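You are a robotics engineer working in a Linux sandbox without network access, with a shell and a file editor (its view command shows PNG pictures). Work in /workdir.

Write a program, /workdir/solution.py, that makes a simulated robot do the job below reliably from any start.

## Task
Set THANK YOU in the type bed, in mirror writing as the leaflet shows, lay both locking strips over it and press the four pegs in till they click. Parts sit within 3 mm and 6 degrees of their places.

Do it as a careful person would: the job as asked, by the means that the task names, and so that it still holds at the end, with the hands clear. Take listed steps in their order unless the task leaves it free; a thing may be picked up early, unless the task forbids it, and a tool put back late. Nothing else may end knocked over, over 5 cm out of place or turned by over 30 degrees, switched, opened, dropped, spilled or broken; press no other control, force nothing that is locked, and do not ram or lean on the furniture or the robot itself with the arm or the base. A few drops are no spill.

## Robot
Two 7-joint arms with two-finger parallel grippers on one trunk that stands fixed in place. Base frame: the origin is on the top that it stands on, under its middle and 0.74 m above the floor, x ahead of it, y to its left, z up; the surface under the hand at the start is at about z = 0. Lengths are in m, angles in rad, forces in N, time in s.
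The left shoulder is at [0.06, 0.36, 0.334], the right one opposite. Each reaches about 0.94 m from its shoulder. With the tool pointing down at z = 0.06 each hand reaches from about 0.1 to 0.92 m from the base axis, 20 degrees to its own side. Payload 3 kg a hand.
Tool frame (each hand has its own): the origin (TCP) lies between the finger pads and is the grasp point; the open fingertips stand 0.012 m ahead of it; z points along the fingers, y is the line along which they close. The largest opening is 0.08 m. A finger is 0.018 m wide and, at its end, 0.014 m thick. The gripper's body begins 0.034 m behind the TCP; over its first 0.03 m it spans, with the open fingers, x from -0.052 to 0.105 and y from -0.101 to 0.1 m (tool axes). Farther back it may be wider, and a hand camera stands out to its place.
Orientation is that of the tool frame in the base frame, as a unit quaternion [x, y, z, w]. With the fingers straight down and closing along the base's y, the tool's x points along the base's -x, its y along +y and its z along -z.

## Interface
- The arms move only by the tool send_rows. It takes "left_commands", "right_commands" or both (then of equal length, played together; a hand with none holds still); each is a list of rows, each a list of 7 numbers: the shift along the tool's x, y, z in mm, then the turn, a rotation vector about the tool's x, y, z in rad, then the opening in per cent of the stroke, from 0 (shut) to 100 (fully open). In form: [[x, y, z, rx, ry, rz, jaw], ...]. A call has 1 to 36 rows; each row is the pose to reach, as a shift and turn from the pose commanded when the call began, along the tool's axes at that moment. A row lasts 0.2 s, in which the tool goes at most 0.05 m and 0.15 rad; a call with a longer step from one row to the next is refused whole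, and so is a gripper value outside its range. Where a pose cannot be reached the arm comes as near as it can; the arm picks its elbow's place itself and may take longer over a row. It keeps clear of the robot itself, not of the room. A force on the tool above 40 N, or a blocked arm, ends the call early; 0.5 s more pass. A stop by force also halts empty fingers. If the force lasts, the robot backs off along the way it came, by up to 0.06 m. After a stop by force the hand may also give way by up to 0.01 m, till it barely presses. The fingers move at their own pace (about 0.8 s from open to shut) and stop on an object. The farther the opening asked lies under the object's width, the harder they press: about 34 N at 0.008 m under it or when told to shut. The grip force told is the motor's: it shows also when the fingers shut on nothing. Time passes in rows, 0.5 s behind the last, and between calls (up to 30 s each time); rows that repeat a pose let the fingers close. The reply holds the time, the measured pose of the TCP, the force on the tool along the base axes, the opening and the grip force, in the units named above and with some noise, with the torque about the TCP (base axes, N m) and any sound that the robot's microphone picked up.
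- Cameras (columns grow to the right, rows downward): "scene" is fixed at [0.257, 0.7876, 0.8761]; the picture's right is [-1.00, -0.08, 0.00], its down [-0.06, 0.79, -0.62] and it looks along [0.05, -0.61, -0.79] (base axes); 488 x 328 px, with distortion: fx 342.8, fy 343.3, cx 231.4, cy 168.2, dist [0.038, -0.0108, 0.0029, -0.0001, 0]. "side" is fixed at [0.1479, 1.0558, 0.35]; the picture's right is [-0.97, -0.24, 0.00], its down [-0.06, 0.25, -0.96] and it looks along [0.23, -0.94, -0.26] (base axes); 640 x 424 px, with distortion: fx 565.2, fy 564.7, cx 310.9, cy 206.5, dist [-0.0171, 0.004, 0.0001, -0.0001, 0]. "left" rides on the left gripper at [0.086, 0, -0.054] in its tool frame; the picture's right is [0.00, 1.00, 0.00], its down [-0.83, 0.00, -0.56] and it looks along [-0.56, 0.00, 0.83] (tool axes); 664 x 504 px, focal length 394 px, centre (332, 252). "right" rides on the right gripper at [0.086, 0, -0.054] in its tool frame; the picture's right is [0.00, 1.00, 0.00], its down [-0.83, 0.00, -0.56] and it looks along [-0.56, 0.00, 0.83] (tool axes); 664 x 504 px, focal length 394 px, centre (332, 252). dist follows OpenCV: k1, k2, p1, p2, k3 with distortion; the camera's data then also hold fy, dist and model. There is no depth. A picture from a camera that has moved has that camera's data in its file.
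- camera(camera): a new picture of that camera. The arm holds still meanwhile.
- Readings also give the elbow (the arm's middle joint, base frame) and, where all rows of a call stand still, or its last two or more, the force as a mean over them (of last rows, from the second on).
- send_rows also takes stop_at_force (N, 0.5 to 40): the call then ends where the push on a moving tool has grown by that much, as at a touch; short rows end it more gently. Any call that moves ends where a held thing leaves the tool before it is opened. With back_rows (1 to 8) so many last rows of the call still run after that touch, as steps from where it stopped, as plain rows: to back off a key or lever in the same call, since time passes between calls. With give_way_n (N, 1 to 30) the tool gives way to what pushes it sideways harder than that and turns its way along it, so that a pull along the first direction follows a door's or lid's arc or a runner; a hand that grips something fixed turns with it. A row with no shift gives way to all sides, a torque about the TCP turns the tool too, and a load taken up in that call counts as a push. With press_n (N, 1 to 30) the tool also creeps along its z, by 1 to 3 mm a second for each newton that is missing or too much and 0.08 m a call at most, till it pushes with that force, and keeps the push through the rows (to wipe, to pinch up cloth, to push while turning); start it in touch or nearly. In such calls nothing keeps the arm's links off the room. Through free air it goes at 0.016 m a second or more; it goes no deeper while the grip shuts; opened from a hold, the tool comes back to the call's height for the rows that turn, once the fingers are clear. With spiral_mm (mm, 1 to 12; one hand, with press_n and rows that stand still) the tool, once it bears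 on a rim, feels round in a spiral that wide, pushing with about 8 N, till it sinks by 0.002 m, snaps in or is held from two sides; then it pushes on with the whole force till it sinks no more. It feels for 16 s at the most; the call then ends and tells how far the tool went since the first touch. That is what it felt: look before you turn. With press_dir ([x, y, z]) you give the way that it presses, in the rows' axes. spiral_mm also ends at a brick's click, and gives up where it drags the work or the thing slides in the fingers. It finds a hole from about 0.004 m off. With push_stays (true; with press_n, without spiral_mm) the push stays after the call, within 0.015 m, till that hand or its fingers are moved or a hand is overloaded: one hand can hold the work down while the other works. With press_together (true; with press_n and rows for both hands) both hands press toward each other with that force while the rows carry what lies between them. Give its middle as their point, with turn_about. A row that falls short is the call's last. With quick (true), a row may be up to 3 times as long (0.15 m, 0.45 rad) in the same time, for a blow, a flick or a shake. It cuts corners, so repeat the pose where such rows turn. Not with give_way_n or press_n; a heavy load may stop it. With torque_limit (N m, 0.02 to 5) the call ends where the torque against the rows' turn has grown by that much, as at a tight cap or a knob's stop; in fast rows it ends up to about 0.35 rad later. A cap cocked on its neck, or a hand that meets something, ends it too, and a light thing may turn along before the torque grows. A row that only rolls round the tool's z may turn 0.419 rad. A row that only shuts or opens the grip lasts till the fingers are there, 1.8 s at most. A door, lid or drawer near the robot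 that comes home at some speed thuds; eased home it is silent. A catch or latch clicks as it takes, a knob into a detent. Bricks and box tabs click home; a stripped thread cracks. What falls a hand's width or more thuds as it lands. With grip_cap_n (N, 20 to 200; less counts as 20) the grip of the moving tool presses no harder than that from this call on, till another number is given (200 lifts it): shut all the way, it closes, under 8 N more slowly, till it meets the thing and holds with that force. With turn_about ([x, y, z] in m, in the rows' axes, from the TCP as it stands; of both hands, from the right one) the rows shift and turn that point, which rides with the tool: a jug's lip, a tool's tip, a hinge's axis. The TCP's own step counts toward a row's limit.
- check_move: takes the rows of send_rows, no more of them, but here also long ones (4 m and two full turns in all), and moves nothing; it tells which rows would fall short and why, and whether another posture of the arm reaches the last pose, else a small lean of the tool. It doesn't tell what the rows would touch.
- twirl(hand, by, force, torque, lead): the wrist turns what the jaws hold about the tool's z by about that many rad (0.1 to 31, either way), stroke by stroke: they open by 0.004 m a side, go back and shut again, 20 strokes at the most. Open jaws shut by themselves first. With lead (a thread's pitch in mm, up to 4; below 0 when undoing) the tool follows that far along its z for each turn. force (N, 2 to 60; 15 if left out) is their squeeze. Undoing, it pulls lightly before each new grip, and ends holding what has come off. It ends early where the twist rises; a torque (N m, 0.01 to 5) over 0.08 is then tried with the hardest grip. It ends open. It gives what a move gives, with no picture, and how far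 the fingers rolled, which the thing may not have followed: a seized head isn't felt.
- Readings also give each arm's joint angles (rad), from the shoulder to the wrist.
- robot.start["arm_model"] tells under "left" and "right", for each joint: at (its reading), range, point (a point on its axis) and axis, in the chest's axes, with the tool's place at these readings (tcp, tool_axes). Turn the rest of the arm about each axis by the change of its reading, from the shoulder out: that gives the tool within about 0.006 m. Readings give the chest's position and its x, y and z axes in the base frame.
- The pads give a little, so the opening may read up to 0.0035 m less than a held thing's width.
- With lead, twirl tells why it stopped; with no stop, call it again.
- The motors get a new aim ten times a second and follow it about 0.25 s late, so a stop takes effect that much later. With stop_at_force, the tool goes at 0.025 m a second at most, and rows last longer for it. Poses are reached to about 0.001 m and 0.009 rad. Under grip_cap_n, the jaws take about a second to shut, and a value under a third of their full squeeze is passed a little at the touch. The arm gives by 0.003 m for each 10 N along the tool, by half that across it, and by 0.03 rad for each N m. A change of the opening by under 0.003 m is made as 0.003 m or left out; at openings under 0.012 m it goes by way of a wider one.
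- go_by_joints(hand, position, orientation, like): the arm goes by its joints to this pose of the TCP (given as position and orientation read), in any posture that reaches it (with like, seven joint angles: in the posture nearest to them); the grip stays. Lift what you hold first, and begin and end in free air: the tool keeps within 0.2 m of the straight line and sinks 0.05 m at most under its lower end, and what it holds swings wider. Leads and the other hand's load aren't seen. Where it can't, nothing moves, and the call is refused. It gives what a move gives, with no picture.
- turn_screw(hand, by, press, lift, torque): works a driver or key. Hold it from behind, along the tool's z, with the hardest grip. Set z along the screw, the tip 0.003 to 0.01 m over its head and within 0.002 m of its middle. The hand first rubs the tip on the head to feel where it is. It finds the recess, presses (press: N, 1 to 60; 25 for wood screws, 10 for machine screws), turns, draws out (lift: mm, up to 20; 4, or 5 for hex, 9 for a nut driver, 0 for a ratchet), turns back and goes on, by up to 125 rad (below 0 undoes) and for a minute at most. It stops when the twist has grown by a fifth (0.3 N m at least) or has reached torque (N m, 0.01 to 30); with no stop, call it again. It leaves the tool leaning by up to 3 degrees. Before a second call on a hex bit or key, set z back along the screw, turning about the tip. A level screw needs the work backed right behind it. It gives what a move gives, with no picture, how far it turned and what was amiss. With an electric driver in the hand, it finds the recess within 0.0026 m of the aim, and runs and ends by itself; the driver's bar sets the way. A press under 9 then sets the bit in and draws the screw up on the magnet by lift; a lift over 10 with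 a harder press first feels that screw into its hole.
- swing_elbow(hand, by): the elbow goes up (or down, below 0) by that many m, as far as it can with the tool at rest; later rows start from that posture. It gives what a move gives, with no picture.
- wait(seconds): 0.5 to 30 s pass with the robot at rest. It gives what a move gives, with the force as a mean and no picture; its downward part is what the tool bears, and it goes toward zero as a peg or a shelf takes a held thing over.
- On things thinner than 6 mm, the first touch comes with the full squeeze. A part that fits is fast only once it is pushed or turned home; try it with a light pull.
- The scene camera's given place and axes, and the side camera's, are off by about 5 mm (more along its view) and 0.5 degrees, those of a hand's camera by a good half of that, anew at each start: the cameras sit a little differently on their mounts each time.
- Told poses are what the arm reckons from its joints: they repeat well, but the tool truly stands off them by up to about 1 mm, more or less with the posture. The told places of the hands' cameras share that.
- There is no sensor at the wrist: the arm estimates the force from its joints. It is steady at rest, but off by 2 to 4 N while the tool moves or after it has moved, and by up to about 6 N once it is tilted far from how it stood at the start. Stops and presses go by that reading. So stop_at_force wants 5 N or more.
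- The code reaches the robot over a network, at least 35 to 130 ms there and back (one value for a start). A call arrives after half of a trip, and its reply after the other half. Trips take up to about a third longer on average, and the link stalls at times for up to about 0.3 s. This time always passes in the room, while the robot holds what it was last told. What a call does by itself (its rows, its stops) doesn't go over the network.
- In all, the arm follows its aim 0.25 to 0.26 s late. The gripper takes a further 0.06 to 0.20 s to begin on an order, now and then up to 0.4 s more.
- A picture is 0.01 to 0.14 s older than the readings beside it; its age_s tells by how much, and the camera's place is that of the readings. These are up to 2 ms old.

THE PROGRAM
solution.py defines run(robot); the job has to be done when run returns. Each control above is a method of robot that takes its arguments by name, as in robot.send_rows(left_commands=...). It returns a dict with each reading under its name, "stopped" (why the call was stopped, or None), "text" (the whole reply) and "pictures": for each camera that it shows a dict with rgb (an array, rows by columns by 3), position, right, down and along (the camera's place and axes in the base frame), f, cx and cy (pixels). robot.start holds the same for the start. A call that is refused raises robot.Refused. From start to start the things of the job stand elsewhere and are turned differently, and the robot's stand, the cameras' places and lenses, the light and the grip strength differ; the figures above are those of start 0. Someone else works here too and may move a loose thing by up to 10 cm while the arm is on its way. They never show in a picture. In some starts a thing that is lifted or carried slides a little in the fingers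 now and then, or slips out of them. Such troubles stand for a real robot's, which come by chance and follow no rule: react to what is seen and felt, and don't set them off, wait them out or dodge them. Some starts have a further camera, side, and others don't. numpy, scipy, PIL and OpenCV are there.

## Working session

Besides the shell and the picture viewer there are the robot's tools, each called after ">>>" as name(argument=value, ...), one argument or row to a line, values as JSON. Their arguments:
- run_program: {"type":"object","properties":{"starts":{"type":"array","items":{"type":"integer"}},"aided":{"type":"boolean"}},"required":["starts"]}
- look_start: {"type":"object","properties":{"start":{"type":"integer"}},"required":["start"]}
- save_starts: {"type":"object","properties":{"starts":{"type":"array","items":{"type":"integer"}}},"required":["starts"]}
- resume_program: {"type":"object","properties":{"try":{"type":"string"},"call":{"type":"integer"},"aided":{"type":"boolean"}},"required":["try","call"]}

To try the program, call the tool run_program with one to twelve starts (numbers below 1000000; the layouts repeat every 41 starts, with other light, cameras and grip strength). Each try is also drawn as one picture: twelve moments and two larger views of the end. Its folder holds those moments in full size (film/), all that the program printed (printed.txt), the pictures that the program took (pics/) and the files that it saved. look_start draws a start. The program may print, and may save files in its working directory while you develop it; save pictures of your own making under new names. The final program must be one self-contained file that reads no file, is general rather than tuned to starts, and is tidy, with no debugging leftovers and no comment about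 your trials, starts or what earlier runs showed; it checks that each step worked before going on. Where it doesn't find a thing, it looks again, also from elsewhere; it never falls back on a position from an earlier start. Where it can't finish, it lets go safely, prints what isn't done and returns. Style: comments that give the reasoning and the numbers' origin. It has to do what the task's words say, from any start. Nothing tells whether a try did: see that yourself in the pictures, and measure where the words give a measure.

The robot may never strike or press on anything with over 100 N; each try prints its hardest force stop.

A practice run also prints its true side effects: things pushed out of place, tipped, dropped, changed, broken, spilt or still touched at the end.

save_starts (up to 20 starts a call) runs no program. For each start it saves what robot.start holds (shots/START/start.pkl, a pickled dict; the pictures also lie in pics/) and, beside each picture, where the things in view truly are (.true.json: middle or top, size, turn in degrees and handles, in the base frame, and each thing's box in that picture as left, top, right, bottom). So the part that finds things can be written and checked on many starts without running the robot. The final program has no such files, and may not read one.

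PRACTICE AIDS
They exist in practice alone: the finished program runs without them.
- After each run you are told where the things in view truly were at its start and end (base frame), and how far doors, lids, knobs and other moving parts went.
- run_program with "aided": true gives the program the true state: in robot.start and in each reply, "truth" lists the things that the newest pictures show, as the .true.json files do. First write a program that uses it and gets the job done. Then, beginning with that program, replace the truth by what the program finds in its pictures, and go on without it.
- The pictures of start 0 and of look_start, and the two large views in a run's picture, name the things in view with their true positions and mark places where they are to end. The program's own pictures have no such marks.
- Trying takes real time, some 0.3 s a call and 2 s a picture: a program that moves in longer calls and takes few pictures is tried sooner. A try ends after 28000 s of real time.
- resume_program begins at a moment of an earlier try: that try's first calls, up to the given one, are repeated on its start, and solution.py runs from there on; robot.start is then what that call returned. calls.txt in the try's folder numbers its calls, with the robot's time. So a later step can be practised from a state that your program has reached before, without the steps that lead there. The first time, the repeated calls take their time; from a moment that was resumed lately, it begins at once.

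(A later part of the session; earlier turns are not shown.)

```bash
cd /workdir && md5sum solution.py && wc -l solution.py && ls && ls runs 2>/dev/null | tail -5
```

```text
bc4bf58c876b39207b996b1e1a16f41c  solution.py
2287 solution.py
dev
joints.txt
log.txt
pics
runs
shots
solution.py
src
start0
summ.py
043_start116
043_start117
043_start118
043_start119
043_start120
```

```bash
cd /workdir && sed -n 1,420p solution.py
```

```text
"""Set THANK YOU in the type bed, lay both locking strips over it and peg them down.

Outline:
  1. The hand cameras look over the table and find the bed, the leaflet and the parts.
     Each camera's mount is then calibrated on the bed's pockets.
  2. The blocks, the strips and the pegs go in, in the leaflet's order. Every part is
     measured just before it is gripped, again in the fingers together with its place, and
     once more after it is let go.
  3. A part that no arm can take straight to its place is first put down in a free spot.
  4. The pegs lie on their sides: one hand holds the shank and the other takes the head.

Lengths are in m unless multiplied by MM. Sizes of the parts, the hand and the stand were
measured in calibrated hand-camera pictures, to about 0.2 mm for the parts and 3 mm for the rest.
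Moves near things stop at a force of 6 N or more, as the reading is off by up to 4 N in motion.
"""
import itertools
from collections import namedtuple
from contextlib import suppress
from functools import cache, cached_property

import cv2
import numpy as np
from scipy.ndimage import gaussian_filter1d
from scipy.optimize import least_squares
from scipy.sparse.csgraph import dijkstra
from scipy.spatial.distance import cdist
from scipy.spatial.transform import Rotation

MM = 1e-3
DEG = np.pi / 180
SIDES = ("left", "right")


class Setback(Exception):
    """A step did not work out. The job looks at the table again and tries anew."""


class Refusal(Setback):
    """The robot did not take a command."""


class Unreachable(Setback):
    """No hand can take a part where it lies."""


class Lost(Setback):
    """A part is not where it should be; it was last known to be at `place`."""

    def __init__(self, part, place, reason):
        super().__init__(f"{part} {reason}")
        self.part, self.place = part, place


# ---------------------------------------------------------------- poses (4 x 4 matrices)

def shift(x=0.0, y=0.0, z=0.0):
    pose = np.eye(4)
    pose[:3, 3] = x, y, z
    return pose


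def turn(axis, angle):
    i, j = {"x": (1, 2), "y": (2, 0), "z": (0, 1)}[axis]
    pose = np.eye(4)
    pose[i, i] = pose[j, j] = np.cos(angle)
    pose[j, i], pose[i, j] = np.sin(angle), -np.sin(angle)
    return pose


def from_twist(twist):
    """Pose from a shift and a rotation vector."""
    pose = shift(*twist[:3])
    pose[:3, :3] = cv2.Rodrigues(np.array(twist[3:6], float))[0]
    return pose


def to_twist(pose):
    return np.r_[pose[:3, 3], Rotation.from_matrix(pose[:3, :3]).as_rotvec()]


def inverse(pose):
    result = np.eye(4)
    result[:3, :3] = pose[:3, :3].T
    result[:3, 3] = -pose[:3, :3].T @ pose[:3, 3]
    return result


def apply(pose, points):
    return np.asarray(points, float) @ pose[:3, :3].T + pose[:3, 3]


def apart(a, b):
    """Distance and angle between two poses."""
    twist = to_twist(inverse(a) @ b)
    return np.linalg.norm(twist[:3]), np.linalg.norm(twist[3:])


def wrap(angle):
    return (angle + np.pi) % (2 * np.pi) - np.pi


def flat(x, y, yaw=0.0, z=0.0):
    return shift(x, y, z) @ turn("z", yaw)


def heading(pose):
    return np.arctan2(pose[1, 0], pose[0, 0])


def tool_pose(position, yaw=0.0, pitch=0.0):
    """Fingers down. At yaw 0 the camera is on the robot's side; a positive pitch raises it."""
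    return shift(*position) @ turn("z", yaw) @ turn("y", pitch) @ np.diag([-1.0, 1.0, -1.0, 1.0])


def lean(tool):
    """The angle by which the fingers are off straight down."""
    return np.arccos(np.clip(-tool[2, 2], -1, 1))


def between(a, b, step=0.03, turn_step=0.12):
    """Poses along the straight way from a (left out) to b."""
    twist = to_twist(inverse(a) @ b)
    count = max(np.linalg.norm(twist[:3]) / step, np.linalg.norm(twist[3:]) / turn_step, 1)
    count = int(np.ceil(count))
    return [a @ from_twist(twist * k / count) for k in range(1, count + 1)]


# ---------------------------------------------------------------- the things of the job
# Bed frame: origin on the table under its middle, x along the rows to the reader's right,
# y toward the long row. Blocks and strips: origin in the middle of the underside, a block's
# y is its letter's "up". Pegs: origin under the head, z toward the head's top.

BED_SIZE = (220 * MM, 124 * MM)
BED_TOP = 22 * MM
POCKET_SIZE = (25 * MM, 29 * MM)
POCKET_DEPTH = 10 * MM
PITCH = 30 * MM
ROW_Y = {"long": 29 * MM, "short": -29 * MM}
SOCKET_TOP = BED_TOP + 4 * MM
SOCKET_RADII = (4.6 * MM, 9.85 * MM)
# The leaflet's view from above, left to right: both words run backwards.
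ROW_TEXT = {"long": "KNAHT", "short": "UOY"}
HOLE_X = {"long": 90 * MM, "short": 60 * MM}

FOOT = (24 * MM, 28 * MM, 14 * MM)
BODY = (20 * MM, 24 * MM, 35 * MM)
BLOCK_TOP = 38 * MM
LETTER_TOP = BED_TOP - POCKET_DEPTH + BLOCK_TOP
STRIP_LENGTH = {"long": 204 * MM, "short": 144 * MM}
STRIP_WIDTH, STRIP_THICK = 38 * MM, 8 * MM
WINDOW = (21.5 * MM, 25.5 * MM)
HEAD_RADIUS, SHANK_RADIUS, PEG_HALF = 9 * MM, 4 * MM, 12 * MM
PEG_SNAP = 4.5 * MM    # how far above its place a peg first bears on its socket
PEG_SLOPE = 25 * DEG   # of a peg that rests on its head's rim and its shank's tip
RACK_SIZE = (170 * MM, 30 * MM, 20 * MM)
LEAFLET_WIDTH, LEAFLET_HEIGHT, LEAFLET_LEAN = 0.42, 0.265, 28 * DEG


def pocket_places(row):
    count = len(ROW_TEXT[row])
    return [((k - (count - 1) / 2) * PITCH, ROW_Y[row]) for k in range(count)]


LETTER_PLACE = {letter: shift(x, y, BED_TOP - POCKET_DEPTH) for row in ROW_TEXT
                for letter, (x, y) in zip(ROW_TEXT[row], pocket_places(row))}
STRIP_PLACE = {row: shift(0, y, SOCKET_TOP) for row, y in ROW_Y.items()}
PEG_PLACES = [STRIP_PLACE[row] @ shift(end * HOLE_X[row], 0, STRIP_THICK)
              for row in ROW_Y for end in (-1, 1)]

# A solid is a box with the given half sizes, grown all round by `pad`.
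Solid = namedtuple("Solid", "pose half pad")


def solid(pose, size, low=0.0, pad=0.0):
    """A box that stands on the frame's plane z = low and ends at z = size[2]."""
    half = np.array([size[0], size[1], size[2] - low]) / 2
    return Solid(pose @ shift(z=low + half[2]), half, pad)


TABLE_TOP = solid(np.eye(4), (4.0, 4.0, 0.0), -1.0)


def slab(size, heights, x=0.0, y=0.0):
    """The corners of a box."""
    return np.array([(x + i * size[0] / 2, y + j * size[1] / 2, z)
                     for i in (-1, 1) for j in (-1, 1) for z in heights])


def disc(radius, heights, x=0.0, y=0.0, corners=32):
    """Points on the rims of a cylinder."""
    return np.array([(x + radius * np.cos(a), y + radius * np.sin(a), z)
                     for a in np.arange(corners) * 2 * np.pi / corners for z in heights])


class Part:
    """A loose thing: a letter block (named by its letter), a strip ("long", "short") or a peg."""

    def __init__(self, name, pose, seen_from=np.inf):
        self.name = name
        self.kind = "peg" if name == "peg" else "strip" if name in ROW_Y else "block"
        self.pose = pose
        self.seen_from = seen_from   # the camera's distance when the pose was taken
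        self.placed = False
        self.troubles = 0            # how often it could not be taken or set

    def __str__(self):
        return {"peg": "a peg", "strip": f"the {self.name} strip"}.get(self.kind, f"block {self.name}")

    def off(self, pose):
        """How far it is from this pose, seen from above."""
        return np.linalg.norm(self.pose[:2, 3] - pose[:2, 3])

    def on_table(self):
        """Whether it rests on the table in one of the ways that a single picture can tell."""
        upright, height = self.pose[2, 2:]
        if self.kind != "peg":
            return upright > 0.997 and abs(height) < 3 * MM
        if abs(upright) > 0.997:
            return abs(height - PEG_HALF) < 3 * MM
        return -0.08 < upright < np.sin(PEG_SLOPE) + 0.08 and abs(height - HEAD_RADIUS) < 3 * MM

    def solids(self, pose=None, pad=0.0):
        pose = self.pose if pose is None else pose
        if self.kind == "block":
            return [solid(pose, FOOT, pad=pad), solid(pose, (*BODY[:2], BLOCK_TOP), pad=pad)]
        if self.kind == "strip":
            return [solid(pose, (STRIP_LENGTH[self.name], STRIP_WIDTH, STRIP_THICK), pad=pad)]
        return [solid(pose, (2 * HEAD_RADIUS, 2 * HEAD_RADIUS, PEG_HALF), pad=pad),
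                solid(pose, (2 * SHANK_RADIUS, 2 * SHANK_RADIUS, 0), -PEG_HALF, pad)]

    def points(self, step=0.024):
        """Points of the part in its own frame, at most a step apart, to test it against others."""
        if self.kind == "peg":
            corners = max(8, int(2 * np.pi * HEAD_RADIUS / step))
            return np.vstack([disc(HEAD_RADIUS, (0, PEG_HALF), corners=corners),
                              disc(SHANK_RADIUS, (0, -PEG_HALF), corners=corners)])
        points = []
        for box in self.solids(np.eye(4)):
            steps = [np.linspace(-h, h, int(2 * h / step) + 2) for h in box.half]
            points += list(apply(box.pose, list(itertools.product(*steps))))
        return np.array(points)


# ---------------------------------------------------------------- the hand and the stand

FINGER_TIP = 12 * MM
CAMERA_IN_TOOL = np.array([[0, -0.8263, -0.5633, 0.086], [1, 0, 0, 0],
                           [0, -0.5633, 0.8263, -0.054], [0, 0, 0, 1]])
LOOK_DOWN = np.arctan2(0.5633, 0.8263)  # the pitch at which the camera looks straight down


def grid_spheres(xs, ys, zs, radius):
    return [(x, y, z, radius) for x in xs for y in ys for z in zs]


# Spheres (x, y, z, radius; mm, tool axes) that fill the hand. A finger's y counts from its pad.
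FINGER_SPHERES = MM * np.array(
    grid_spheres((-6, 0, 6), (3, 11.5), (9, -2), 3) + grid_spheres((-4, 4), (13,), (-11,), 6)
    + grid_spheres((-4, 4), (19,), (-22,), 8))
HAND_SPHERES = MM * np.array(
    grid_spheres((-11, 11), range(-92, 93, 23), (-44,), 10)          # underside of the body
    + grid_spheres((0,), range(-80, 81, 32), (-66, -100), 23)        # body
    + grid_spheres((-47,), (-14, 0, 14), (-50, -78), 6)              # box on the back
    + [(93, 0, -66, 20), (68, 0, -76, 9), (46, 0, -85, 9)]           # camera and its stalk
    + grid_spheres((0,), (0,), (-135, -175, -215, -255), 48)         # wrist
    + [(45, -45, -135, 28)])                                         # handle on the wrist


def hand_spheres(opening):
    finger = FINGER_SPHERES + [0, opening / 2, 0, 0]
    return np.vstack([finger, finger * [1, -1, 1, 1], HAND_SPHERES])


def stand_solids(shoulders):
    """The mast at the origin (foot, bracket, slanting pole) and the two arms' pedestals.
    The robot will not let a hand within 0.1 m of a pedestal's axis."""
    pad = 5 * MM
    solids = [Solid(shift(z=0.01), np.array([0.01, 0.01, 0.035]), 0.04 + pad),
              solid(shift(-0.015), (0.17, 0.054, 0.109), 0.087, 2 * MM),
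              Solid(shift(z=0.1) @ turn("y", -0.23) @ shift(z=0.4), np.array([0, 0, 0.4]), 0.025)]
    for x, y, z in shoulders:
        solids += [Solid(shift(x, y, z / 2), np.array([0, 0, z / 2]), 0.097 + pad),
                   Solid(shift(x, y, z), np.zeros(3), 0.105 + pad),
                   solid(shift(x - 0.07, y), (0.17, 0.19, 0.02), pad=pad),
                   solid(shift(x - 0.07, y), (0.15, 0.14, 0.09), pad=pad)]
    return solids


def leaflet_solids(leaflet):
    """The leaning board and the wall. The frame lies under the middle of the board's front
    edge, with y toward the wall, which is 0.21 m behind that edge and bears a pin board
    and, from 0.85 m up, a shelf."""
    length = LEAFLET_HEIGHT / np.cos(LEAFLET_LEAN)
    board = leaflet @ turn("x", -LEAFLET_LEAN) @ shift(y=0.005)
    return [solid(board, (LEAFLET_WIDTH, 0.01, length), pad=7 * MM),
            solid(leaflet @ shift(y=0.13), (LEAFLET_WIDTH, 0.1, 0.14), pad=7 * MM),
            solid(leaflet @ shift(y=0.1), (LEAFLET_WIDTH, 0.2, 0.004), pad=3 * MM),
            solid(leaflet @ shift(y=0.68), (4.0, 1.0, 2.0), -1.0),
            solid(leaflet @ shift(y=0.45), (4.0, 1.0, 2.0), 0.84)]


class Obstacles:
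    """Solids and spheres, stacked for quick distance tests."""

    def __init__(self, solids, spheres=None):
        frames = np.array([inverse(s.pose) for s in solids])
        self.axes = frames[:, :3, :3].transpose(0, 2, 1)
        self.offsets = frames[:, None, :3, 3]
        self.halves = np.array([s.half for s in solids])[:, None]
        self.pads = np.array([s.pad for s in solids])[:, None]
        self.spheres = spheres

    def distances(self, points):
        """From each point to the nearest obstacle; negative inside one."""
        beyond = np.abs(points @ self.axes + self.offsets) - self.halves
        outside = np.sqrt((np.maximum(beyond, 0) ** 2).sum(2)) + np.minimum(beyond.max(2), 0)
        nearest = (outside - self.pads).min(0)
        if self.spheres is None:
            return nearest
        return np.minimum(nearest, (cdist(points, self.spheres[:, :3]) - self.spheres[:, 3]).min(1))

    def gap(self, spheres):
        return (self.distances(spheres[:, :3]) - spheres[:, 3]).min()

    def let_see(self, eye, points):
        """Which of the points have a free line of sight. The obstacles are drawn 7 mm too large."""
        lines = np.linspace(np.atleast_2d(points), eye, 60)[2:]
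        return (self.distances(lines.reshape(-1, 3)).reshape(len(lines), -1) > -7 * MM).all(0)


def sphere_gap(a, b):
    return (cdist(a[:, :3], b[:, :3]) - a[:, 3:] - b[:, 3]).min()


def moved_spheres(pose, spheres):
    return np.c_[apply(pose, spheres[:, :3]), spheres[:, 3]]


def as_spheres(points, radius=0.0):
    return np.c_[points, np.full(len(points), radius)]


class Table:
    """What is known of the work place."""

    def __init__(self, stand):
        self.stand = stand
        self.bed = self.leaflet = self.rack = None
        self.parts = []

    def part_at(self, name, place):
        """The part that has been set at this place of the bed, if any."""
        return next((part for part in self.parts if part.placed and part.name == name
                     and apart(part.pose, self.bed @ place)[0] < 0.01), None)

    def known(self, name, pose):
        """The listed part that a sighting is of, if any. Pegs differ by their places alone."""
        return next((part for part in self.parts
                     if part.name == name and (name != "peg" or part.off(pose) < 0.017)), None)

    def tall_solids(self):
        return self.stand + ([] if self.leaflet is None else leaflet_solids(self.leaflet))

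    def spots(self, middle, half_size):
        """Points of the open table top before the robot, 4 cm apart, in a box with the bed's axes."""
        xs, ys = (np.linspace(-half, half, round(half / 0.02) + 1) for half in half_size)
        frame = flat(*middle[:2], heading(self.bed))
        spots = apply(frame, list(itertools.product(xs, ys, [0])))
        free = Obstacles(self.tall_solids()).distances(spots + [0, 0, 0.01]) > 0
        return spots[free & (spots[:, 0] > -0.02)]

    def solids(self, without=()):
        solids = self.tall_solids()
        if self.bed is not None:
            solids.append(solid(self.bed, (*BED_SIZE, BED_TOP)))
            solids += [solid(self.bed @ shift(*place[:2, 3]), (0.02, 0.02, SOCKET_TOP))
                       for place in PEG_PLACES]
            # Ink tins and a carton are kept along the wall, on both sides of the leaflet.
            solids += [solid(self.bed @ shift(x, 0.45), (0.6, 0.3, 0.08)) for x in (-0.75, 0.75)]
        if self.rack is not None:
            solids.append(solid(self.rack, RACK_SIZE, pad=MM))
        for part in self.parts:
            if part not in without:
                solids += part.solids()
        return solids


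# ---------------------------------------------------------------- one arm

class Kinematics:
    """An arm's joints, from the robot's own arm model."""

    # Kept from the joints' ends, in rad; the elbow is close to its end in all near work.
    MARGIN = np.array([0.1, 0.1, 0.1, 0.03, 0.1, 0.1, 0.08])
    # How far each joint moves the hand or its load at most, in m for each rad.
    LEVERS = np.array([0.7, 0.7, 0.6, 0.55, 0.25, 0.25, 0.25])

    def __init__(self, model, chest):
        self.zero = np.array(model["at"])
        self.low, self.high = np.array(model["range"]).T + [self.MARGIN, -self.MARGIN]
        self.low[3] = 0.75   # with less bend at the elbow the arm is stretched and not exact
        self.points = apply(chest, model["point"])
        self.axes = np.array(model["axis"]) @ chest[:3, :3].T
        self.axes /= np.linalg.norm(self.axes, axis=1, keepdims=True)
        self.cross = np.array([np.cross(np.eye(3), axis) for axis in self.axes])
        self.tool = shift(*model["tcp"])
        self.tool[:3, :3] = Rotation.from_matrix(np.array(model["tool_axes"]).T).as_matrix()
        self.tool = chest @ self.tool
        self.shoulder = self.points[0]
        # The left arm's readings count the other way round the upright axes.
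        self.sense = np.sign(self.axes[0, 2])

    def forward(self, joints):
        """The tool's pose, and a point and the direction of each joint's axis."""
        change = (joints - self.zero)[:, None, None]
        links = np.tile(np.eye(4), (8, 1, 1))
        links[1:, :3, :3] += (np.sin(change) * self.cross
                              + (1 - np.cos(change)) * (self.cross @ self.cross))
        links[1:, :3, 3] = self.points - (links[1:, :3, :3] @ self.points[..., None])[..., 0]
        for k in range(2, 8):
```

>>> run_program(
  starts=[121,122,123,124,125,126,127,128,129,130,131,132],
)

```text
start 121: the program ran to its end; ended at 931 s after 631 calls; force stops 0; side effects: none; picture: runs/044_start121/film.png
truly, at the start (base frame, m): letter t block middle [0.527, 0.254, 0.019], turned 12.0 degrees; letter h block middle [0.353, -0.197, 0.019], turned -152.0 degrees; letter a block middle [0.201, 0.205, 0.019], turned 160.0 degrees; letter n block middle [0.527, 0.2, 0.019], turned 133.0 degrees; letter k block middle [0.132, 0.245, 0.019], turned 118.0 degrees; long locking strip middle [0.461, 0.512, 0.004], turned 68.0 degrees; letter y block middle [0.094, 0.133, 0.019], turned 119.0 degrees; letter o block middle [0.182, 0.306, 0.019], turned 158.0 degrees; letter u block middle [0.51, 0.117, 0.019], turned -167.0 degrees; short locking strip middle [0.43, 0.277, 0.004], turned 120.0 degrees; locking peg middle [0.366, -0.12, 0.009], turned -117.0 degrees; locking peg middle [0.31, -0.106, 0.009], turned 48.0 degrees; locking peg middle [0.159, -0.066, 0.009], turned 112.0 degrees; locking peg middle [0.405, 0.113, 0.009], turned -160.0 degrees; leaflet middle [0.664, 0.2, 0.133], turned -90.0 degrees; letter e block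 middle [0.285, 0.51, 0.019], turned -75.0 degrees
truly, at the end (base frame, m): letter t block middle [0.339, 0.14, 0.031], turned -90.0 degrees; letter h block middle [0.339, 0.17, 0.031], turned -90.0 degrees; letter a block middle [0.339, 0.2, 0.031], turned -90.0 degrees; letter n block middle [0.339, 0.23, 0.031], turned -90.0 degrees; letter k block middle [0.339, 0.26, 0.031], turned -90.0 degrees; long locking strip middle [0.339, 0.2, 0.03], turned -90.0 degrees; letter y block middle [0.281, 0.17, 0.031], turned -90.0 degrees; letter o block middle [0.281, 0.2, 0.031], turned 90.0 degrees; letter u block middle [0.281, 0.23, 0.031], turned -90.0 degrees; short locking strip middle [0.281, 0.2, 0.03], turned 90.0 degrees; locking peg middle [0.339, 0.11, 0.034], turned -80.0 degrees; locking peg middle [0.339, 0.29, 0.034], turned 105.0 degrees; locking peg middle [0.281, 0.14, 0.034], turned 89.0 degrees; locking peg middle [0.281, 0.26, 0.034], turned 75.0 degrees; letter e block middle [0.285, 0.51, 0.019], turned -75.0 degrees
Done: THANK YOU is set, both strips lie over it and all four pegs clicked.

start 122: the program ran to its end; ended at 923 s after 641 calls; force stops 0; side effects: none; picture: runs/044_start122/film.png
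truly, at the start (base frame, m): letter t block middle [0.479, 0.306, 0.019], turned 24.0 degrees; letter h block middle [0.109, -0.243, 0.019], turned 48.0 degrees; letter a block middle [0.212, 0.074, 0.019], turned 169.0 degrees; letter n block middle [0.368, -0.122, 0.019], turned 132.0 degrees; letter k block middle [0.22, 0.251, 0.019], turned -163.0 degrees; long locking strip middle [0.488, 0.144, 0.004], turned -110.0 degrees; letter y block middle [0.484, -0.001, 0.019], turned 97.0 degrees; letter o block middle [0.113, 0.084, 0.019], turned 45.0 degrees; letter u block middle [0.425, 0.01, 0.019], turned 0.0 degrees; short locking strip middle [0.338, 0.325, 0.004], turned 5.0 degrees; locking peg middle [0.239, -0.035, 0.009], turned 75.0 degrees; locking peg middle [0.124, -0.04, 0.009], turned -104.0 degrees; locking peg middle [0.178, -0.142, 0.009], turned 15.0 degrees; locking peg middle [0.538, -0.085, 0.009], turned 90.0 degrees; letter e block middle [0.285, 0.41, 0.019], turned -75.0 degrees; leaflet middle [0.664, 0.1, 0.133], turned -90.0 degrees
truly, at the end (base frame, m): letter t block middle [0.339, 0.04, 0.031], turned -90.0 degrees; letter h block middle [0.339, 0.07, 0.031], turned -90.0 degrees; letter a block middle [0.339, 0.1, 0.031], turned -90.0 degrees; letter n block middle [0.339, 0.13, 0.031], turned 90.0 degrees; letter k block middle [0.339, 0.16, 0.031], turned -90.0 degrees; long locking strip middle [0.339, 0.1, 0.03], turned -90.0 degrees; letter y block middle [0.281, 0.07, 0.031], turned -90.0 degrees; letter o block middle [0.281, 0.1, 0.031], turned -90.0 degrees; letter u block middle [0.281, 0.13, 0.031], turned -90.0 degrees; short locking strip middle [0.281, 0.1, 0.03], turned -90.0 degrees; locking peg middle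 [0.281, 0.04, 0.034], turned 99.0 degrees; locking peg middle [0.281, 0.16, 0.034], turned 165.0 degrees; locking peg middle [0.339, 0.19, 0.034], turned 105.0 degrees; locking peg middle [0.339, 0.01, 0.034], turned -75.0 degrees; letter e block middle [0.285, 0.41, 0.019], turned -75.0 degrees
Done: THANK YOU is set, both strips lie over it and all four pegs clicked.

start 123: the program ran to its end; ended at 1059 s after 733 calls; force stops 1, the hardest at 40 N; side effects: none; picture: runs/044_start123/film.png
truly, at the start (base frame, m): letter t block middle [0.382, 0.247, 0.019], turned -94.0 degrees; letter h block middle [0.29, -0.015, 0.019], turned 174.0 degrees; letter a block middle [0.429, 0.376, 0.019], turned 89.0 degrees; letter n block middle [0.449, -0.023, 0.019], turned 23.0 degrees; letter k block middle [0.141, 0.199, 0.019], turned -81.0 degrees; long locking strip middle [0.33, 0.424, 0.004], turned 95.0 degrees; letter y block middle [0.264, -0.176, 0.019], turned -162.0 degrees; letter o block middle [0.187, 0.322, 0.019], turned -32.0 degrees; letter u block middle [0.08, 0.042, 0.019], turned 19.0 degrees; short locking strip middle [0.417, 0.127, 0.004], turned -38.0 degrees; locking peg middle [0.452, 0.255, 0.009], turned 30.0 degrees; locking peg middle [0.341, 0.222, 0.009], turned 92.0 degrees; locking peg middle [0.077, -0.214, 0.009], turned 158.0 degrees; locking peg middle [0.515, -0.07, 0.009], turned -60.0 degrees; leaflet middle [0.605, 0.252, 0.133], turned -91.0 degrees; carton of blank cards middle [0.64, -0.47, 0.035], turned -83.0 degrees
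truly, at the end (base frame, m): letter t block middle [0.289, 0.09, 0.031], turned -90.0 degrees; letter h block middle [0.289, 0.12, 0.031], turned 90.0 degrees; letter a block middle [0.289, 0.15, 0.031], turned -90.0 degrees; letter n block middle [0.289, 0.18, 0.031], turned 90.0 degrees; letter k block middle [0.289, 0.21, 0.031], turned -90.0 degrees; long locking strip middle [0.29, 0.15, 0.03], turned 90.0 degrees; letter y block middle [0.231, 0.12, 0.031], turned -90.0 degrees; letter o block middle [0.231, 0.15, 0.031], turned -90.0 degrees; letter u block middle [0.231, 0.18, 0.031], turned -90.0 degrees; short locking strip middle [0.231, 0.15, 0.03], turned -90.0 degrees; locking peg middle [0.289, 0.24, 0.034], turned 75.0 degrees; locking peg middle [0.289, 0.06, 0.034], turned 74.0 degrees; locking peg middle [0.231, 0.09, 0.034], turned 75.0 degrees; locking peg middle [0.231, 0.21, 0.034], turned 106.0 degrees; letter e block middle [0.235, 0.46, 0.019], turned -75.0 degrees
Notice: a peg slipped out of the left hand; looking for it.
Notice: a peg slipped out of the left hand; looking for it.
Done: THANK YOU is set, both strips lie over it and all four pegs clicked.

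start 124: the program ran to its end; ended at 1118 s after 705 calls; force stops 0; side effects: none; picture: runs/044_start124/film.png
truly, at the start (base frame, m): letter t block middle [0.357, 0.51, 0.019], turned 55.0 degrees; letter h block middle [0.111, 0.145, 0.019], turned -180.0 degrees; letter a block middle [0.388, 0.418, 0.019], turned 142.0 degrees; letter n block middle [0.558, -0.049, 0.019], turned -138.0 degrees; letter k block middle [0.216, 0.454, 0.019], turned -12.0 degrees; long locking strip middle [0.494, 0.471, 0.004], turned 85.0 degrees; letter y block middle [0.331, 0.024, 0.019], turned -163.0 degrees; letter o block middle [0.34, 0.363, 0.019], turned 156.0 degrees; letter u block middle [0.194, -0.099, 0.019], turned 133.0 degrees; short locking strip middle [0.464, 0.259, 0.004], turned -58.0 degrees; locking peg middle [0.38, 0.073, 0.009], turned -140.0 degrees; locking peg middle [0.189, 0.139, 0.009], turned -129.0 degrees; locking peg middle [0.193, -0.174, 0.009], turned -130.0 degrees; locking peg middle [0.097, -0.064, 0.009], turned -177.0 degrees; leaflet middle [0.664, 0.2, 0.133], turned -90.0 degrees; letter e block middle [0.285, 0.51, 0.019], turned -75.0 degrees
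truly, at the end (base frame, m): letter t block middle [0.339, 0.14, 0.031], turned -90.0 degrees; letter h block middle [0.339, 0.17, 0.031], turned 90.0 degrees; letter a block middle [0.339, 0.2, 0.031], turned -90.0 degrees; letter n block middle [0.339, 0.23, 0.031], turned -90.0 degrees; letter k block middle [0.339, 0.26, 0.031], turned -90.0 degrees; long locking strip middle [0.339, 0.199, 0.03], turned -90.0 degrees; letter y block middle [0.281, 0.17, 0.031], turned -90.0 degrees; letter o block middle [0.281, 0.2, 0.031], turned 90.0 degrees; letter u block middle [0.281, 0.23, 0.031], turned -90.0 degrees; short locking strip middle [0.281, 0.2, 0.03], turned -90.0 degrees; locking peg middle [0.339, 0.11, 0.034], turned -104.0 degrees; locking peg middle [0.339, 0.29, 0.034], turned 76.0 degrees; locking peg middle [0.281, 0.14, 0.034], turned 75.0 degrees; locking peg middle [0.281, 0.26, 0.034], turned 135.0 degrees; letter e block middle [0.285, 0.51, 0.019], turned -75.0 degrees
Notice: block A is no longer where it was; looking for it.
Done: THANK YOU is set, both strips lie over it and all four pegs clicked.

start 125: the program ran to its end; ended at 1164 s after 775 calls; force stops 0; side effects: none; picture: runs/044_start125/film.png
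truly, at the start (base frame, m): letter t block middle [0.204, 0.252, 0.019], turned -28.0 degrees; letter h block middle [0.339, -0.348, 0.019], turned -124.0 degrees; letter a block middle [0.107, 0.225, 0.019], turned 150.0 degrees; letter n block middle [0.309, -0.278, 0.019], turned 52.0 degrees; letter k block middle [0.45, 0.091, 0.019], turned 113.0 degrees; long locking strip middle [0.465, 0.398, 0.004], turned 85.0 degrees; letter y block middle [0.155, -0.025, 0.019], turned 86.0 degrees; letter o block middle [0.362, 0.343, 0.019], turned 126.0 degrees; letter u block middle [0.191, -0.125, 0.019], turned 52.0 degrees; short locking strip middle [0.402, -0.023, 0.004], turned -12.0 degrees; locking peg middle [0.284, 0.216, 0.009], turned -49.0 degrees; locking peg middle [0.155, 0.125, 0.009], turned 142.0 degrees; locking peg middle [0.363, 0.242, 0.009], turned 167.0 degrees; locking peg middle [0.462, -0.09, 0.009], turned -15.0 degrees; leaflet middle [0.604, 0.041, 0.133], turned -94.0 degrees; letter e block middle [0.235, 0.36, 0.019], turned -75.0 degrees
truly, at the end (base frame, m): letter t block middle [0.289, -0.01, 0.031], turned -90.0 degrees; letter h block middle [0.289, 0.02, 0.031], turned -90.0 degrees; letter a block middle [0.289, 0.05, 0.031], turned -90.0 degrees; letter n block middle [0.289, 0.08, 0.031], turned 90.0 degrees; letter k block middle [0.289, 0.11, 0.031], turned -90.0 degrees; long locking strip middle [0.289, 0.05, 0.03], turned -90.0 degrees; letter y block middle [0.231, 0.02, 0.031], turned -90.0 degrees; letter o block middle [0.231, 0.05, 0.031], turned 90.0 degrees; letter u block middle [0.231, 0.08, 0.031], turned -90.0 degrees; short locking strip middle [0.232, 0.05, 0.03], turned 90.0 degrees; locking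 peg middle [0.289, 0.14, 0.034], turned -104.0 degrees; locking peg middle [0.231, 0.11, 0.034], turned 105.0 degrees; locking peg middle [0.289, -0.04, 0.034], turned 93.0 degrees; locking peg middle [0.231, -0.01, 0.034], turned 104.0 degrees
Notice: block H slipped out of the left hand; looking for it.
Notice: block H may have rolled over; looking for it.
Notice: block H slipped out of the left hand; looking for it.
Done: THANK YOU is set, both strips lie over it and all four pegs clicked.

start 126: the program ran to its end; ended at 1121 s after 756 calls; force stops 0; side effects: none; picture: runs/044_start126/film.png
truly, at the start (base frame, m): letter t block middle [0.132, 0.198, 0.019], turned 36.0 degrees; letter h block middle [0.171, -0.214, 0.019], turned 91.0 degrees; letter a block middle [0.191, -0.018, 0.019], turned 76.0 degrees; letter n block middle [0.21, -0.159, 0.019], turned -136.0 degrees; letter k block middle [0.241, 0.293, 0.019], turned 40.0 degrees; long locking strip middle [0.392, 0.332, 0.004], turned -83.0 degrees; letter y block middle [0.144, 0.084, 0.019], turned -85.0 degrees; letter o block middle [0.314, 0.415, 0.019], turned -120.0 degrees; letter u block middle [0.391, -0.214, 0.019], turned 33.0 degrees; short locking strip middle [0.38, 0.129, 0.004], turned -113.0 degrees; locking peg middle [0.359, -0.092, 0.009], turned 17.0 degrees; locking peg middle [0.452, 0.004, 0.009], turned 102.0 degrees; locking peg middle [0.26, -0.043, 0.009], turned -46.0 degrees; locking peg middle [0.466, 0.109, 0.009], turned -75.0 degrees; leaflet middle [0.597, 0.212, 0.133], turned -91.0 degrees; letter e block middle [0.235, 0.46, 0.019], turned -75.0 degrees
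truly, at the end (base frame, m): letter t block middle [0.289, 0.09, 0.031], turned -90.0 degrees; letter h block middle [0.289, 0.12, 0.031], turned 90.0 degrees; letter a block middle [0.289, 0.15, 0.031], turned -90.0 degrees; letter n block middle [0.289, 0.18, 0.031], turned -90.0 degrees; letter k block middle [0.289, 0.21, 0.031], turned -90.0 degrees; long locking strip middle [0.289, 0.15, 0.03], turned -90.0 degrees; letter y block middle [0.231, 0.12, 0.031], turned -90.0 degrees; letter o block middle [0.231, 0.15, 0.031], turned -90.0 degrees; letter u block middle [0.231, 0.18, 0.031], turned -90.0 degrees; short locking strip middle [0.231, 0.15, 0.03], turned 90.0 degrees; locking peg middle [0.289, 0.24, 0.034], turned 105.0 degrees; locking peg middle [0.231, 0.21, 0.034], turned 75.0 degrees; locking peg middle [0.289, 0.06, 0.034], turned -76.0 degrees; locking peg middle [0.231, 0.09, 0.034], turned 75.0 degrees; letter e block middle [0.235, 0.46, 0.019], turned -75.0 degrees
Notice: the short strip slipped out of the left hand; looking for it.
Done: THANK YOU is set, both strips lie over it and all four pegs clicked.

start 127: the program ran to its end; ended at 1359 s after 846 calls; force stops 0; side effects: none; picture: runs/044_start127/film.png
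truly, at the start (base frame, m): letter t block middle [0.433, 0.222, 0.019], turned 9.0 degrees; letter h block middle [0.243, 0.058, 0.019], turned 165.0 degrees; letter a block middle [0.424, 0.295, 0.019], turned -76.0 degrees; letter n block middle [0.418, 0.13, 0.019], turned -130.0 degrees; letter k block middle [0.2, 0.304, 0.019], turned -101.0 degrees; long locking strip middle [0.247, 0.615, 0.004], turned -164.0 degrees; letter y block middle [0.458, -0.176, 0.019], turned 78.0 degrees; letter o block middle [0.197, 0.234, 0.019], turned -128.0 degrees; letter u block middle [0.126, -0.12, 0.019], turned 55.0 degrees; short locking strip middle [0.516, 0.156, 0.004], turned -93.0 degrees; locking peg middle [0.33, 0.015, 0.009], turned 87.0 degrees; locking peg middle [0.375, -0.048, 0.009], turned -79.0 degrees; locking peg middle [0.345, -0.209, 0.009], turned -104.0 degrees; locking peg middle [0.417, 0.079, 0.009], turned 49.0 degrees; leaflet middle [0.664, 0.2, 0.133], turned -90.0 degrees; carton of blank cards middle [0.69, -0.42, 0.035], turned -83.0 degrees
truly, at the end (base frame, m): letter t block middle [0.339, 0.14, 0.031], turned -90.0 degrees; letter h block middle [0.339, 0.17, 0.031], turned 90.0 degrees; letter a block middle [0.339, 0.2, 0.031], turned -90.0 degrees; letter n block middle [0.339, 0.23, 0.031], turned -90.0 degrees; letter k block middle [0.339, 0.26, 0.031], turned -90.0 degrees; long locking strip middle [0.339, 0.2, 0.03], turned 90.0 degrees; letter y block middle [0.281, 0.17, 0.031], turned -90.0 degrees; letter o block middle [0.281, 0.2, 0.031], turned 90.0 degrees; letter u block middle [0.281, 0.23, 0.031], turned -90.0 degrees; short locking strip middle [0.281, 0.2, 0.03], turned -90.0 degrees; locking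 peg middle [0.339, 0.11, 0.034], turned 98.0 degrees; locking peg middle [0.281, 0.14, 0.034], turned -82.0 degrees; locking peg middle [0.281, 0.26, 0.034], turned 136.0 degrees; locking peg middle [0.339, 0.29, 0.034], turned 87.0 degrees; letter e block middle [0.285, 0.51, 0.019], turned -75.0 degrees
Notice: block K slipped out of the left hand; looking for it.
Notice: block K may have rolled over; looking for it.
Notice: block U slipped out of the left hand; looking for it.
Done: THANK YOU is set, both strips lie over it and all four pegs clicked.

start 128: the program ran to its end; ended at 1107 s after 761 calls; force stops 1, the hardest at 40 N; side effects: none; picture: runs/044_start128/film.png
truly, at the start (base frame, m): letter t block middle [0.453, 0.28, 0.019], turned 166.0 degrees; letter h block middle [0.431, 0.209, 0.019], turned -22.0 degrees; letter a block middle [0.286, 0.355, 0.019], turned 115.0 degrees; letter n block middle [0.343, -0.25, 0.019], turned 143.0 degrees; letter k block middle [0.349, 0.338, 0.019], turned 87.0 degrees; long locking strip middle [0.473, 0.486, 0.004], turned 175.0 degrees; letter y block middle [0.5, -0.051, 0.019], turned -111.0 degrees; letter o block middle [0.532, 0.162, 0.019], turned 82.0 degrees; letter u block middle [0.125, 0.032, 0.019], turned -47.0 degrees; short locking strip middle [0.431, 0.067, 0.004], turned 118.0 degrees; locking peg middle [0.524, -0.187, 0.009], turned -74.0 degrees; locking peg middle [0.517, 0.052, 0.009], turned 136.0 degrees; locking peg middle [0.523, -0.099, 0.009], turned 82.0 degrees; locking peg middle [0.375, -0.085, 0.009], turned -15.0 degrees; leaflet middle [0.664, 0.089, 0.133], turned -90.0 degrees; carton of blank cards middle [0.69, -0.52, 0.035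], turned -83.0 degrees
truly, at the end (base frame, m): letter t block middle [0.339, 0.04, 0.031], turned -90.0 degrees; letter h block middle [0.339, 0.07, 0.031], turned -90.0 degrees; letter a block middle [0.339, 0.1, 0.031], turned -90.0 degrees; letter n block middle [0.339, 0.13, 0.031], turned 90.0 degrees; letter k block middle [0.339, 0.16, 0.031], turned -90.0 degrees; long locking strip middle [0.34, 0.1, 0.03], turned 90.0 degrees; letter y block middle [0.281, 0.07, 0.031], turned -90.0 degrees; letter o block middle [0.281, 0.1, 0.031], turned -90.0 degrees; letter u block middle [0.281, 0.13, 0.031], turned -90.0 degrees; short locking strip middle [0.281, 0.1, 0.03], turned 90.0 degrees; locking peg middle [0.281, 0.16, 0.034], turned 89.0 degrees; locking peg middle [0.339, 0.01, 0.034], turned -105.0 degrees; locking peg middle [0.281, 0.04, 0.034], turned 74.0 degrees; locking peg middle [0.339, 0.19, 0.034], turned -104.0 degrees; letter e block middle [0.285, 0.41, 0.019], turned -75.0 degrees
Notice: block H is no longer where it was; looking for it.
Notice: a peg slipped out of the left hand; looking for it.
Notice: a peg is no longer where it was; looking for it.
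Done: THANK YOU is set, both strips lie over it and all four pegs clicked.

start 129: the program ran to its end; ended at 948 s after 651 calls; force stops 0; side effects: none; picture: runs/044_start129/film.png
truly, at the start (base frame, m): letter t block middle [0.34, 0.136, 0.019], turned 65.0 degrees; letter h block middle [0.379, -0.316, 0.019], turned 167.0 degrees; letter a block middle [0.338, 0.241, 0.019], turned 54.0 degrees; letter n block middle [0.495, -0.195, 0.019], turned 62.0 degrees; letter k block middle [0.401, 0.115, 0.019], turned 155.0 degrees; long locking strip middle [0.493, 0.15, 0.004], turned -93.0 degrees; letter y block middle [0.249, -0.221, 0.019], turned -171.0 degrees; letter o block middle [0.192, -0.043, 0.019], turned 18.0 degrees; letter u block middle [0.525, -0.294, 0.019], turned -76.0 degrees; short locking strip middle [0.485, -0.064, 0.004], turned 55.0 degrees; locking peg middle [0.31, 0.075, 0.009], turned -53.0 degrees; locking peg middle [0.361, -0.203, 0.009], turned 120.0 degrees; locking peg middle [0.578, -0.314, 0.009], turned -108.0 degrees; locking peg middle [0.442, -0.176, 0.009], turned -3.0 degrees; leaflet middle [0.66, -0.03, 0.133], turned -91.0 degrees; letter l block middle [0.28, -0.295, 0.019], turned -110.0 degrees
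truly, at the end (base frame, m): letter t block middle [0.339, -0.11, 0.031], turned -89.0 degrees; letter h block middle [0.339, -0.08, 0.031], turned -90.0 degrees; letter a block middle [0.339, -0.05, 0.031], turned -90.0 degrees; letter n block middle [0.339, -0.02, 0.031], turned 90.0 degrees; letter k block middle [0.339, 0.01, 0.031], turned -90.0 degrees; long locking strip middle [0.339, -0.051, 0.03], turned -90.0 degrees; letter y block middle [0.281, -0.08, 0.031], turned -90.0 degrees; letter o block middle [0.281, -0.05, 0.031], turned 90.0 degrees; letter u block middle [0.281, -0.02, 0.031], turned -90.0 degrees; short locking strip middle [0.281, -0.05, 0.03], turned 90.0 degrees; locking peg middle [0.339, 0.04, 0.034], turned -44.0 degrees; locking peg middle [0.281, -0.11, 0.034], turned 103.0 degrees; locking peg middle [0.281, 0.01, 0.034], turned -135.0 degrees; locking peg middle [0.339, -0.14, 0.034], turned -93.0 degrees
Notice: a peg slipped out of the right hand; looking for it.
Done: THANK YOU is set, both strips lie over it and all four pegs clicked.

start 130: the program ran to its end; ended at 914 s after 625 calls; force stops 0; side effects: none; picture: runs/044_start130/film.png
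truly, at the start (base frame, m): letter t block middle [0.301, 0.327, 0.019], turned 171.0 degrees; letter h block middle [0.506, -0.179, 0.019], turned 157.0 degrees; letter a block middle [0.469, 0.35, 0.019], turned -98.0 degrees; letter n block middle [0.189, 0.048, 0.019], turned -14.0 degrees; letter k block middle [0.509, 0.188, 0.019], turned -174.0 degrees; long locking strip middle [0.076, 0.209, 0.004], turned 5.0 degrees; letter y block middle [0.339, -0.132, 0.019], turned -140.0 degrees; letter o block middle [0.328, 0.255, 0.019], turned 86.0 degrees; letter u block middle [0.238, -0.255, 0.019], turned 64.0 degrees; short locking strip middle [0.413, 0.153, 0.004], turned 93.0 degrees; locking peg middle [0.161, -0.007, 0.009], turned 139.0 degrees; locking peg middle [0.489, -0.07, 0.009], turned -49.0 degrees; locking peg middle [0.465, 0.063, 0.009], turned -72.0 degrees; locking peg middle [0.283, -0.206, 0.009], turned -169.0 degrees; leaflet middle [0.664, 0.1, 0.133], turned -90.0 degrees; letter e block middle [0.285, 0.41, 0.019], turned -75.0 degrees
truly, at the end (base frame, m): letter t block middle [0.339, 0.04, 0.031], turned -90.0 degrees; letter h block middle [0.339, 0.07, 0.031], turned -90.0 degrees; letter a block middle [0.339, 0.1, 0.031], turned -90.0 degrees; letter n block middle [0.339, 0.13, 0.031], turned 90.0 degrees; letter k block middle [0.339, 0.16, 0.031], turned -90.0 degrees; long locking strip middle [0.339, 0.1, 0.03], turned 90.0 degrees; letter y block middle [0.281, 0.07, 0.031], turned -90.0 degrees; letter o block middle [0.281, 0.1, 0.031], turned 90.0 degrees; letter u block middle [0.281, 0.13, 0.031], turned -90.0 degrees; short locking strip middle [0.281, 0.1, 0.03], turned 90.0 degrees; locking peg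 middle [0.339, 0.01, 0.034], turned 93.0 degrees; locking peg middle [0.281, 0.04, 0.034], turned -106.0 degrees; locking peg middle [0.281, 0.16, 0.034], turned 104.0 degrees; locking peg middle [0.339, 0.19, 0.034], turned 83.0 degrees; letter e block middle [0.285, 0.41, 0.019], turned -75.0 degrees
Notice: block T is no longer where it was; looking for it.
Done: THANK YOU is set, both strips lie over it and all four pegs clicked.

start 131: the program ran to its end; ended at 779 s after 522 calls; force stops 0; side effects: none; picture: runs/044_start131/film.png
truly, at the start (base frame, m): letter t block middle [0.442, 0.285, 0.019], turned 53.0 degrees; letter h block middle [0.258, -0.13, 0.019], turned 96.0 degrees; letter a block middle [0.228, 0.208, 0.019], turned 20.0 degrees; letter n block middle [0.366, -0.207, 0.019], turned -121.0 degrees; letter k block middle [0.199, 0.061, 0.019], turned 174.0 degrees; long locking strip middle [0.508, 0.333, 0.004], turned -89.0 degrees; letter y block middle [0.529, -0.263, 0.019], turned 154.0 degrees; letter o block middle [0.486, 0.159, 0.019], turned -140.0 degrees; letter u block middle [0.205, -0.159, 0.019], turned 137.0 degrees; short locking strip middle [0.476, -0.017, 0.004], turned -129.0 degrees; locking peg middle [0.44, 0.095, 0.009], turned -179.0 degrees; locking peg middle [0.405, -0.365, 0.009], turned -63.0 degrees; locking peg middle [0.137, 0.026, 0.009], turned 73.0 degrees; locking peg middle [0.177, -0.106, 0.009], turned 39.0 degrees; leaflet middle [0.659, 0.037, 0.133], turned -92.0 degrees; letter l block middle [0.28, -0.195, 0.019], turned -110.0 degrees
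truly, at the end (base frame, m): letter t block middle [0.339, -0.01, 0.031], turned -90.0 degrees; letter h block middle [0.339, 0.02, 0.031], turned 90.0 degrees; letter a block middle [0.339, 0.05, 0.031], turned -90.0 degrees; letter n block middle [0.339, 0.08, 0.031], turned -90.0 degrees; letter k block middle [0.339, 0.11, 0.031], turned -90.0 degrees; long locking strip middle [0.34, 0.05, 0.03], turned -90.0 degrees; letter y block middle [0.281, 0.02, 0.031], turned -90.0 degrees; letter o block middle [0.281, 0.05, 0.031], turned 90.0 degrees; letter u block middle [0.281, 0.08, 0.031], turned -90.0 degrees; short locking strip middle [0.281, 0.051, 0.03], turned -90.0 degrees; locking peg middle [0.281, 0.11, 0.034], turned 75.0 degrees; locking peg middle [0.281, -0.01, 0.034], turned -106.0 degrees; locking peg middle [0.339, 0.14, 0.034], turned 75.0 degrees; locking peg middle [0.339, -0.04, 0.034], turned 75.0 degrees; letter e block middle [0.285, 0.36, 0.019], turned -75.0 degrees
Done: THANK YOU is set, both strips lie over it and all four pegs clicked.

start 132: the program ran to its end; ended at 940 s after 640 calls; force stops 0; side effects: none; picture: runs/044_start132/film.png
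truly, at the start (base frame, m): letter t block middle [0.539, 0.28, 0.019], turned 14.0 degrees; letter h block middle [0.208, -0.033, 0.019], turned 21.0 degrees; letter a block middle [0.194, 0.137, 0.019], turned 87.0 degrees; letter n block middle [0.124, -0.055, 0.019], turned -50.0 degrees; letter k block middle [0.534, -0.007, 0.019], turned -161.0 degrees; long locking strip middle [0.379, 0.292, 0.004], turned -66.0 degrees; letter y block middle [0.498, -0.22, 0.019], turned 89.0 degrees; letter o block middle [0.54, 0.103, 0.019], turned -170.0 degrees; letter u block middle [0.271, -0.176, 0.019], turned 72.0 degrees; short locking strip middle [0.433, -0.09, 0.004], turned -123.0 degrees; locking peg middle [0.184, -0.081, 0.009], turned -100.0 degrees; locking peg middle [0.206, -0.124, 0.009], turned 110.0 degrees; locking peg middle [0.438, -0.335, 0.009], turned 146.0 degrees; locking peg middle [0.315, -0.318, 0.009], turned 43.0 degrees; leaflet middle [0.666, -0.001, 0.133], turned -90.0 degrees; letter l block middle [0.28, -0.245, 0.019], turned -110.0 degrees
truly, at the end (base frame, m): letter t block middle [0.339, -0.06, 0.031], turned -90.0 degrees; letter h block middle [0.339, -0.03, 0.031], turned 90.0 degrees; letter a block middle [0.339, 0.0, 0.031], turned -90.0 degrees; letter n block middle [0.339, 0.03, 0.031], turned -90.0 degrees; letter k block middle [0.339, 0.06, 0.031], turned -90.0 degrees; long locking strip middle [0.339, 0.0, 0.03], turned -90.0 degrees; letter y block middle [0.281, -0.03, 0.031], turned -90.0 degrees; letter o block middle [0.281, 0.0, 0.031], turned 90.0 degrees; letter u block middle [0.281, 0.03, 0.031], turned -90.0 degrees; short locking strip middle [0.281, 0.0, 0.03], turned -90.0 degrees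; locking peg middle [0.339, 0.09, 0.034], turned -106.0 degrees; locking peg middle [0.339, -0.09, 0.034], turned 93.0 degrees; locking peg middle [0.281, 0.06, 0.034], turned -105.0 degrees; locking peg middle [0.281, -0.06, 0.034], turned 88.0 degrees
Done: THANK YOU is set, both strips lie over it and all four pegs clicked.
```

```bash
cd /workdir && for s in 123 128; do echo "== $s"; ls runs/044_start$s; grep -n -i -E "force|stop" runs/044_start$s/calls.txt | grep -v stop_at_force | head -10; done; head -5 runs/044_start123/calls.txt; cat summ.py | head -60
```

```text
== 123
calls.txt
film
film.png
pics
printed.txt
solution.py
== 128
calls.txt
film
film.png
pics
printed.txt
solution.py
1 1.4 s go_by_joints
2 4.2 s go_by_joints
3 4.3 s camera
4 5.7 s go_by_joints
5 8.7 s go_by_joints
import json,glob,sys
for s in range(40):
    T={}
    for f in glob.glob(f'shots/{s}/pics/*.true.json'):
        for t in json.load(open(f))['things']:
            T[(t['name'],tuple(t.get('centre',t.get('top',[]))))]=t
    print(s,'; '.join(f"{k[0].replace('letter ','').replace(' block','').replace('locking ','')} {k[1][0]:.2f},{k[1][1]:.2f}"+(f" t{t['tilt']}" if t.get('tilt') else '') for k,t in sorted(T.items())))
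```

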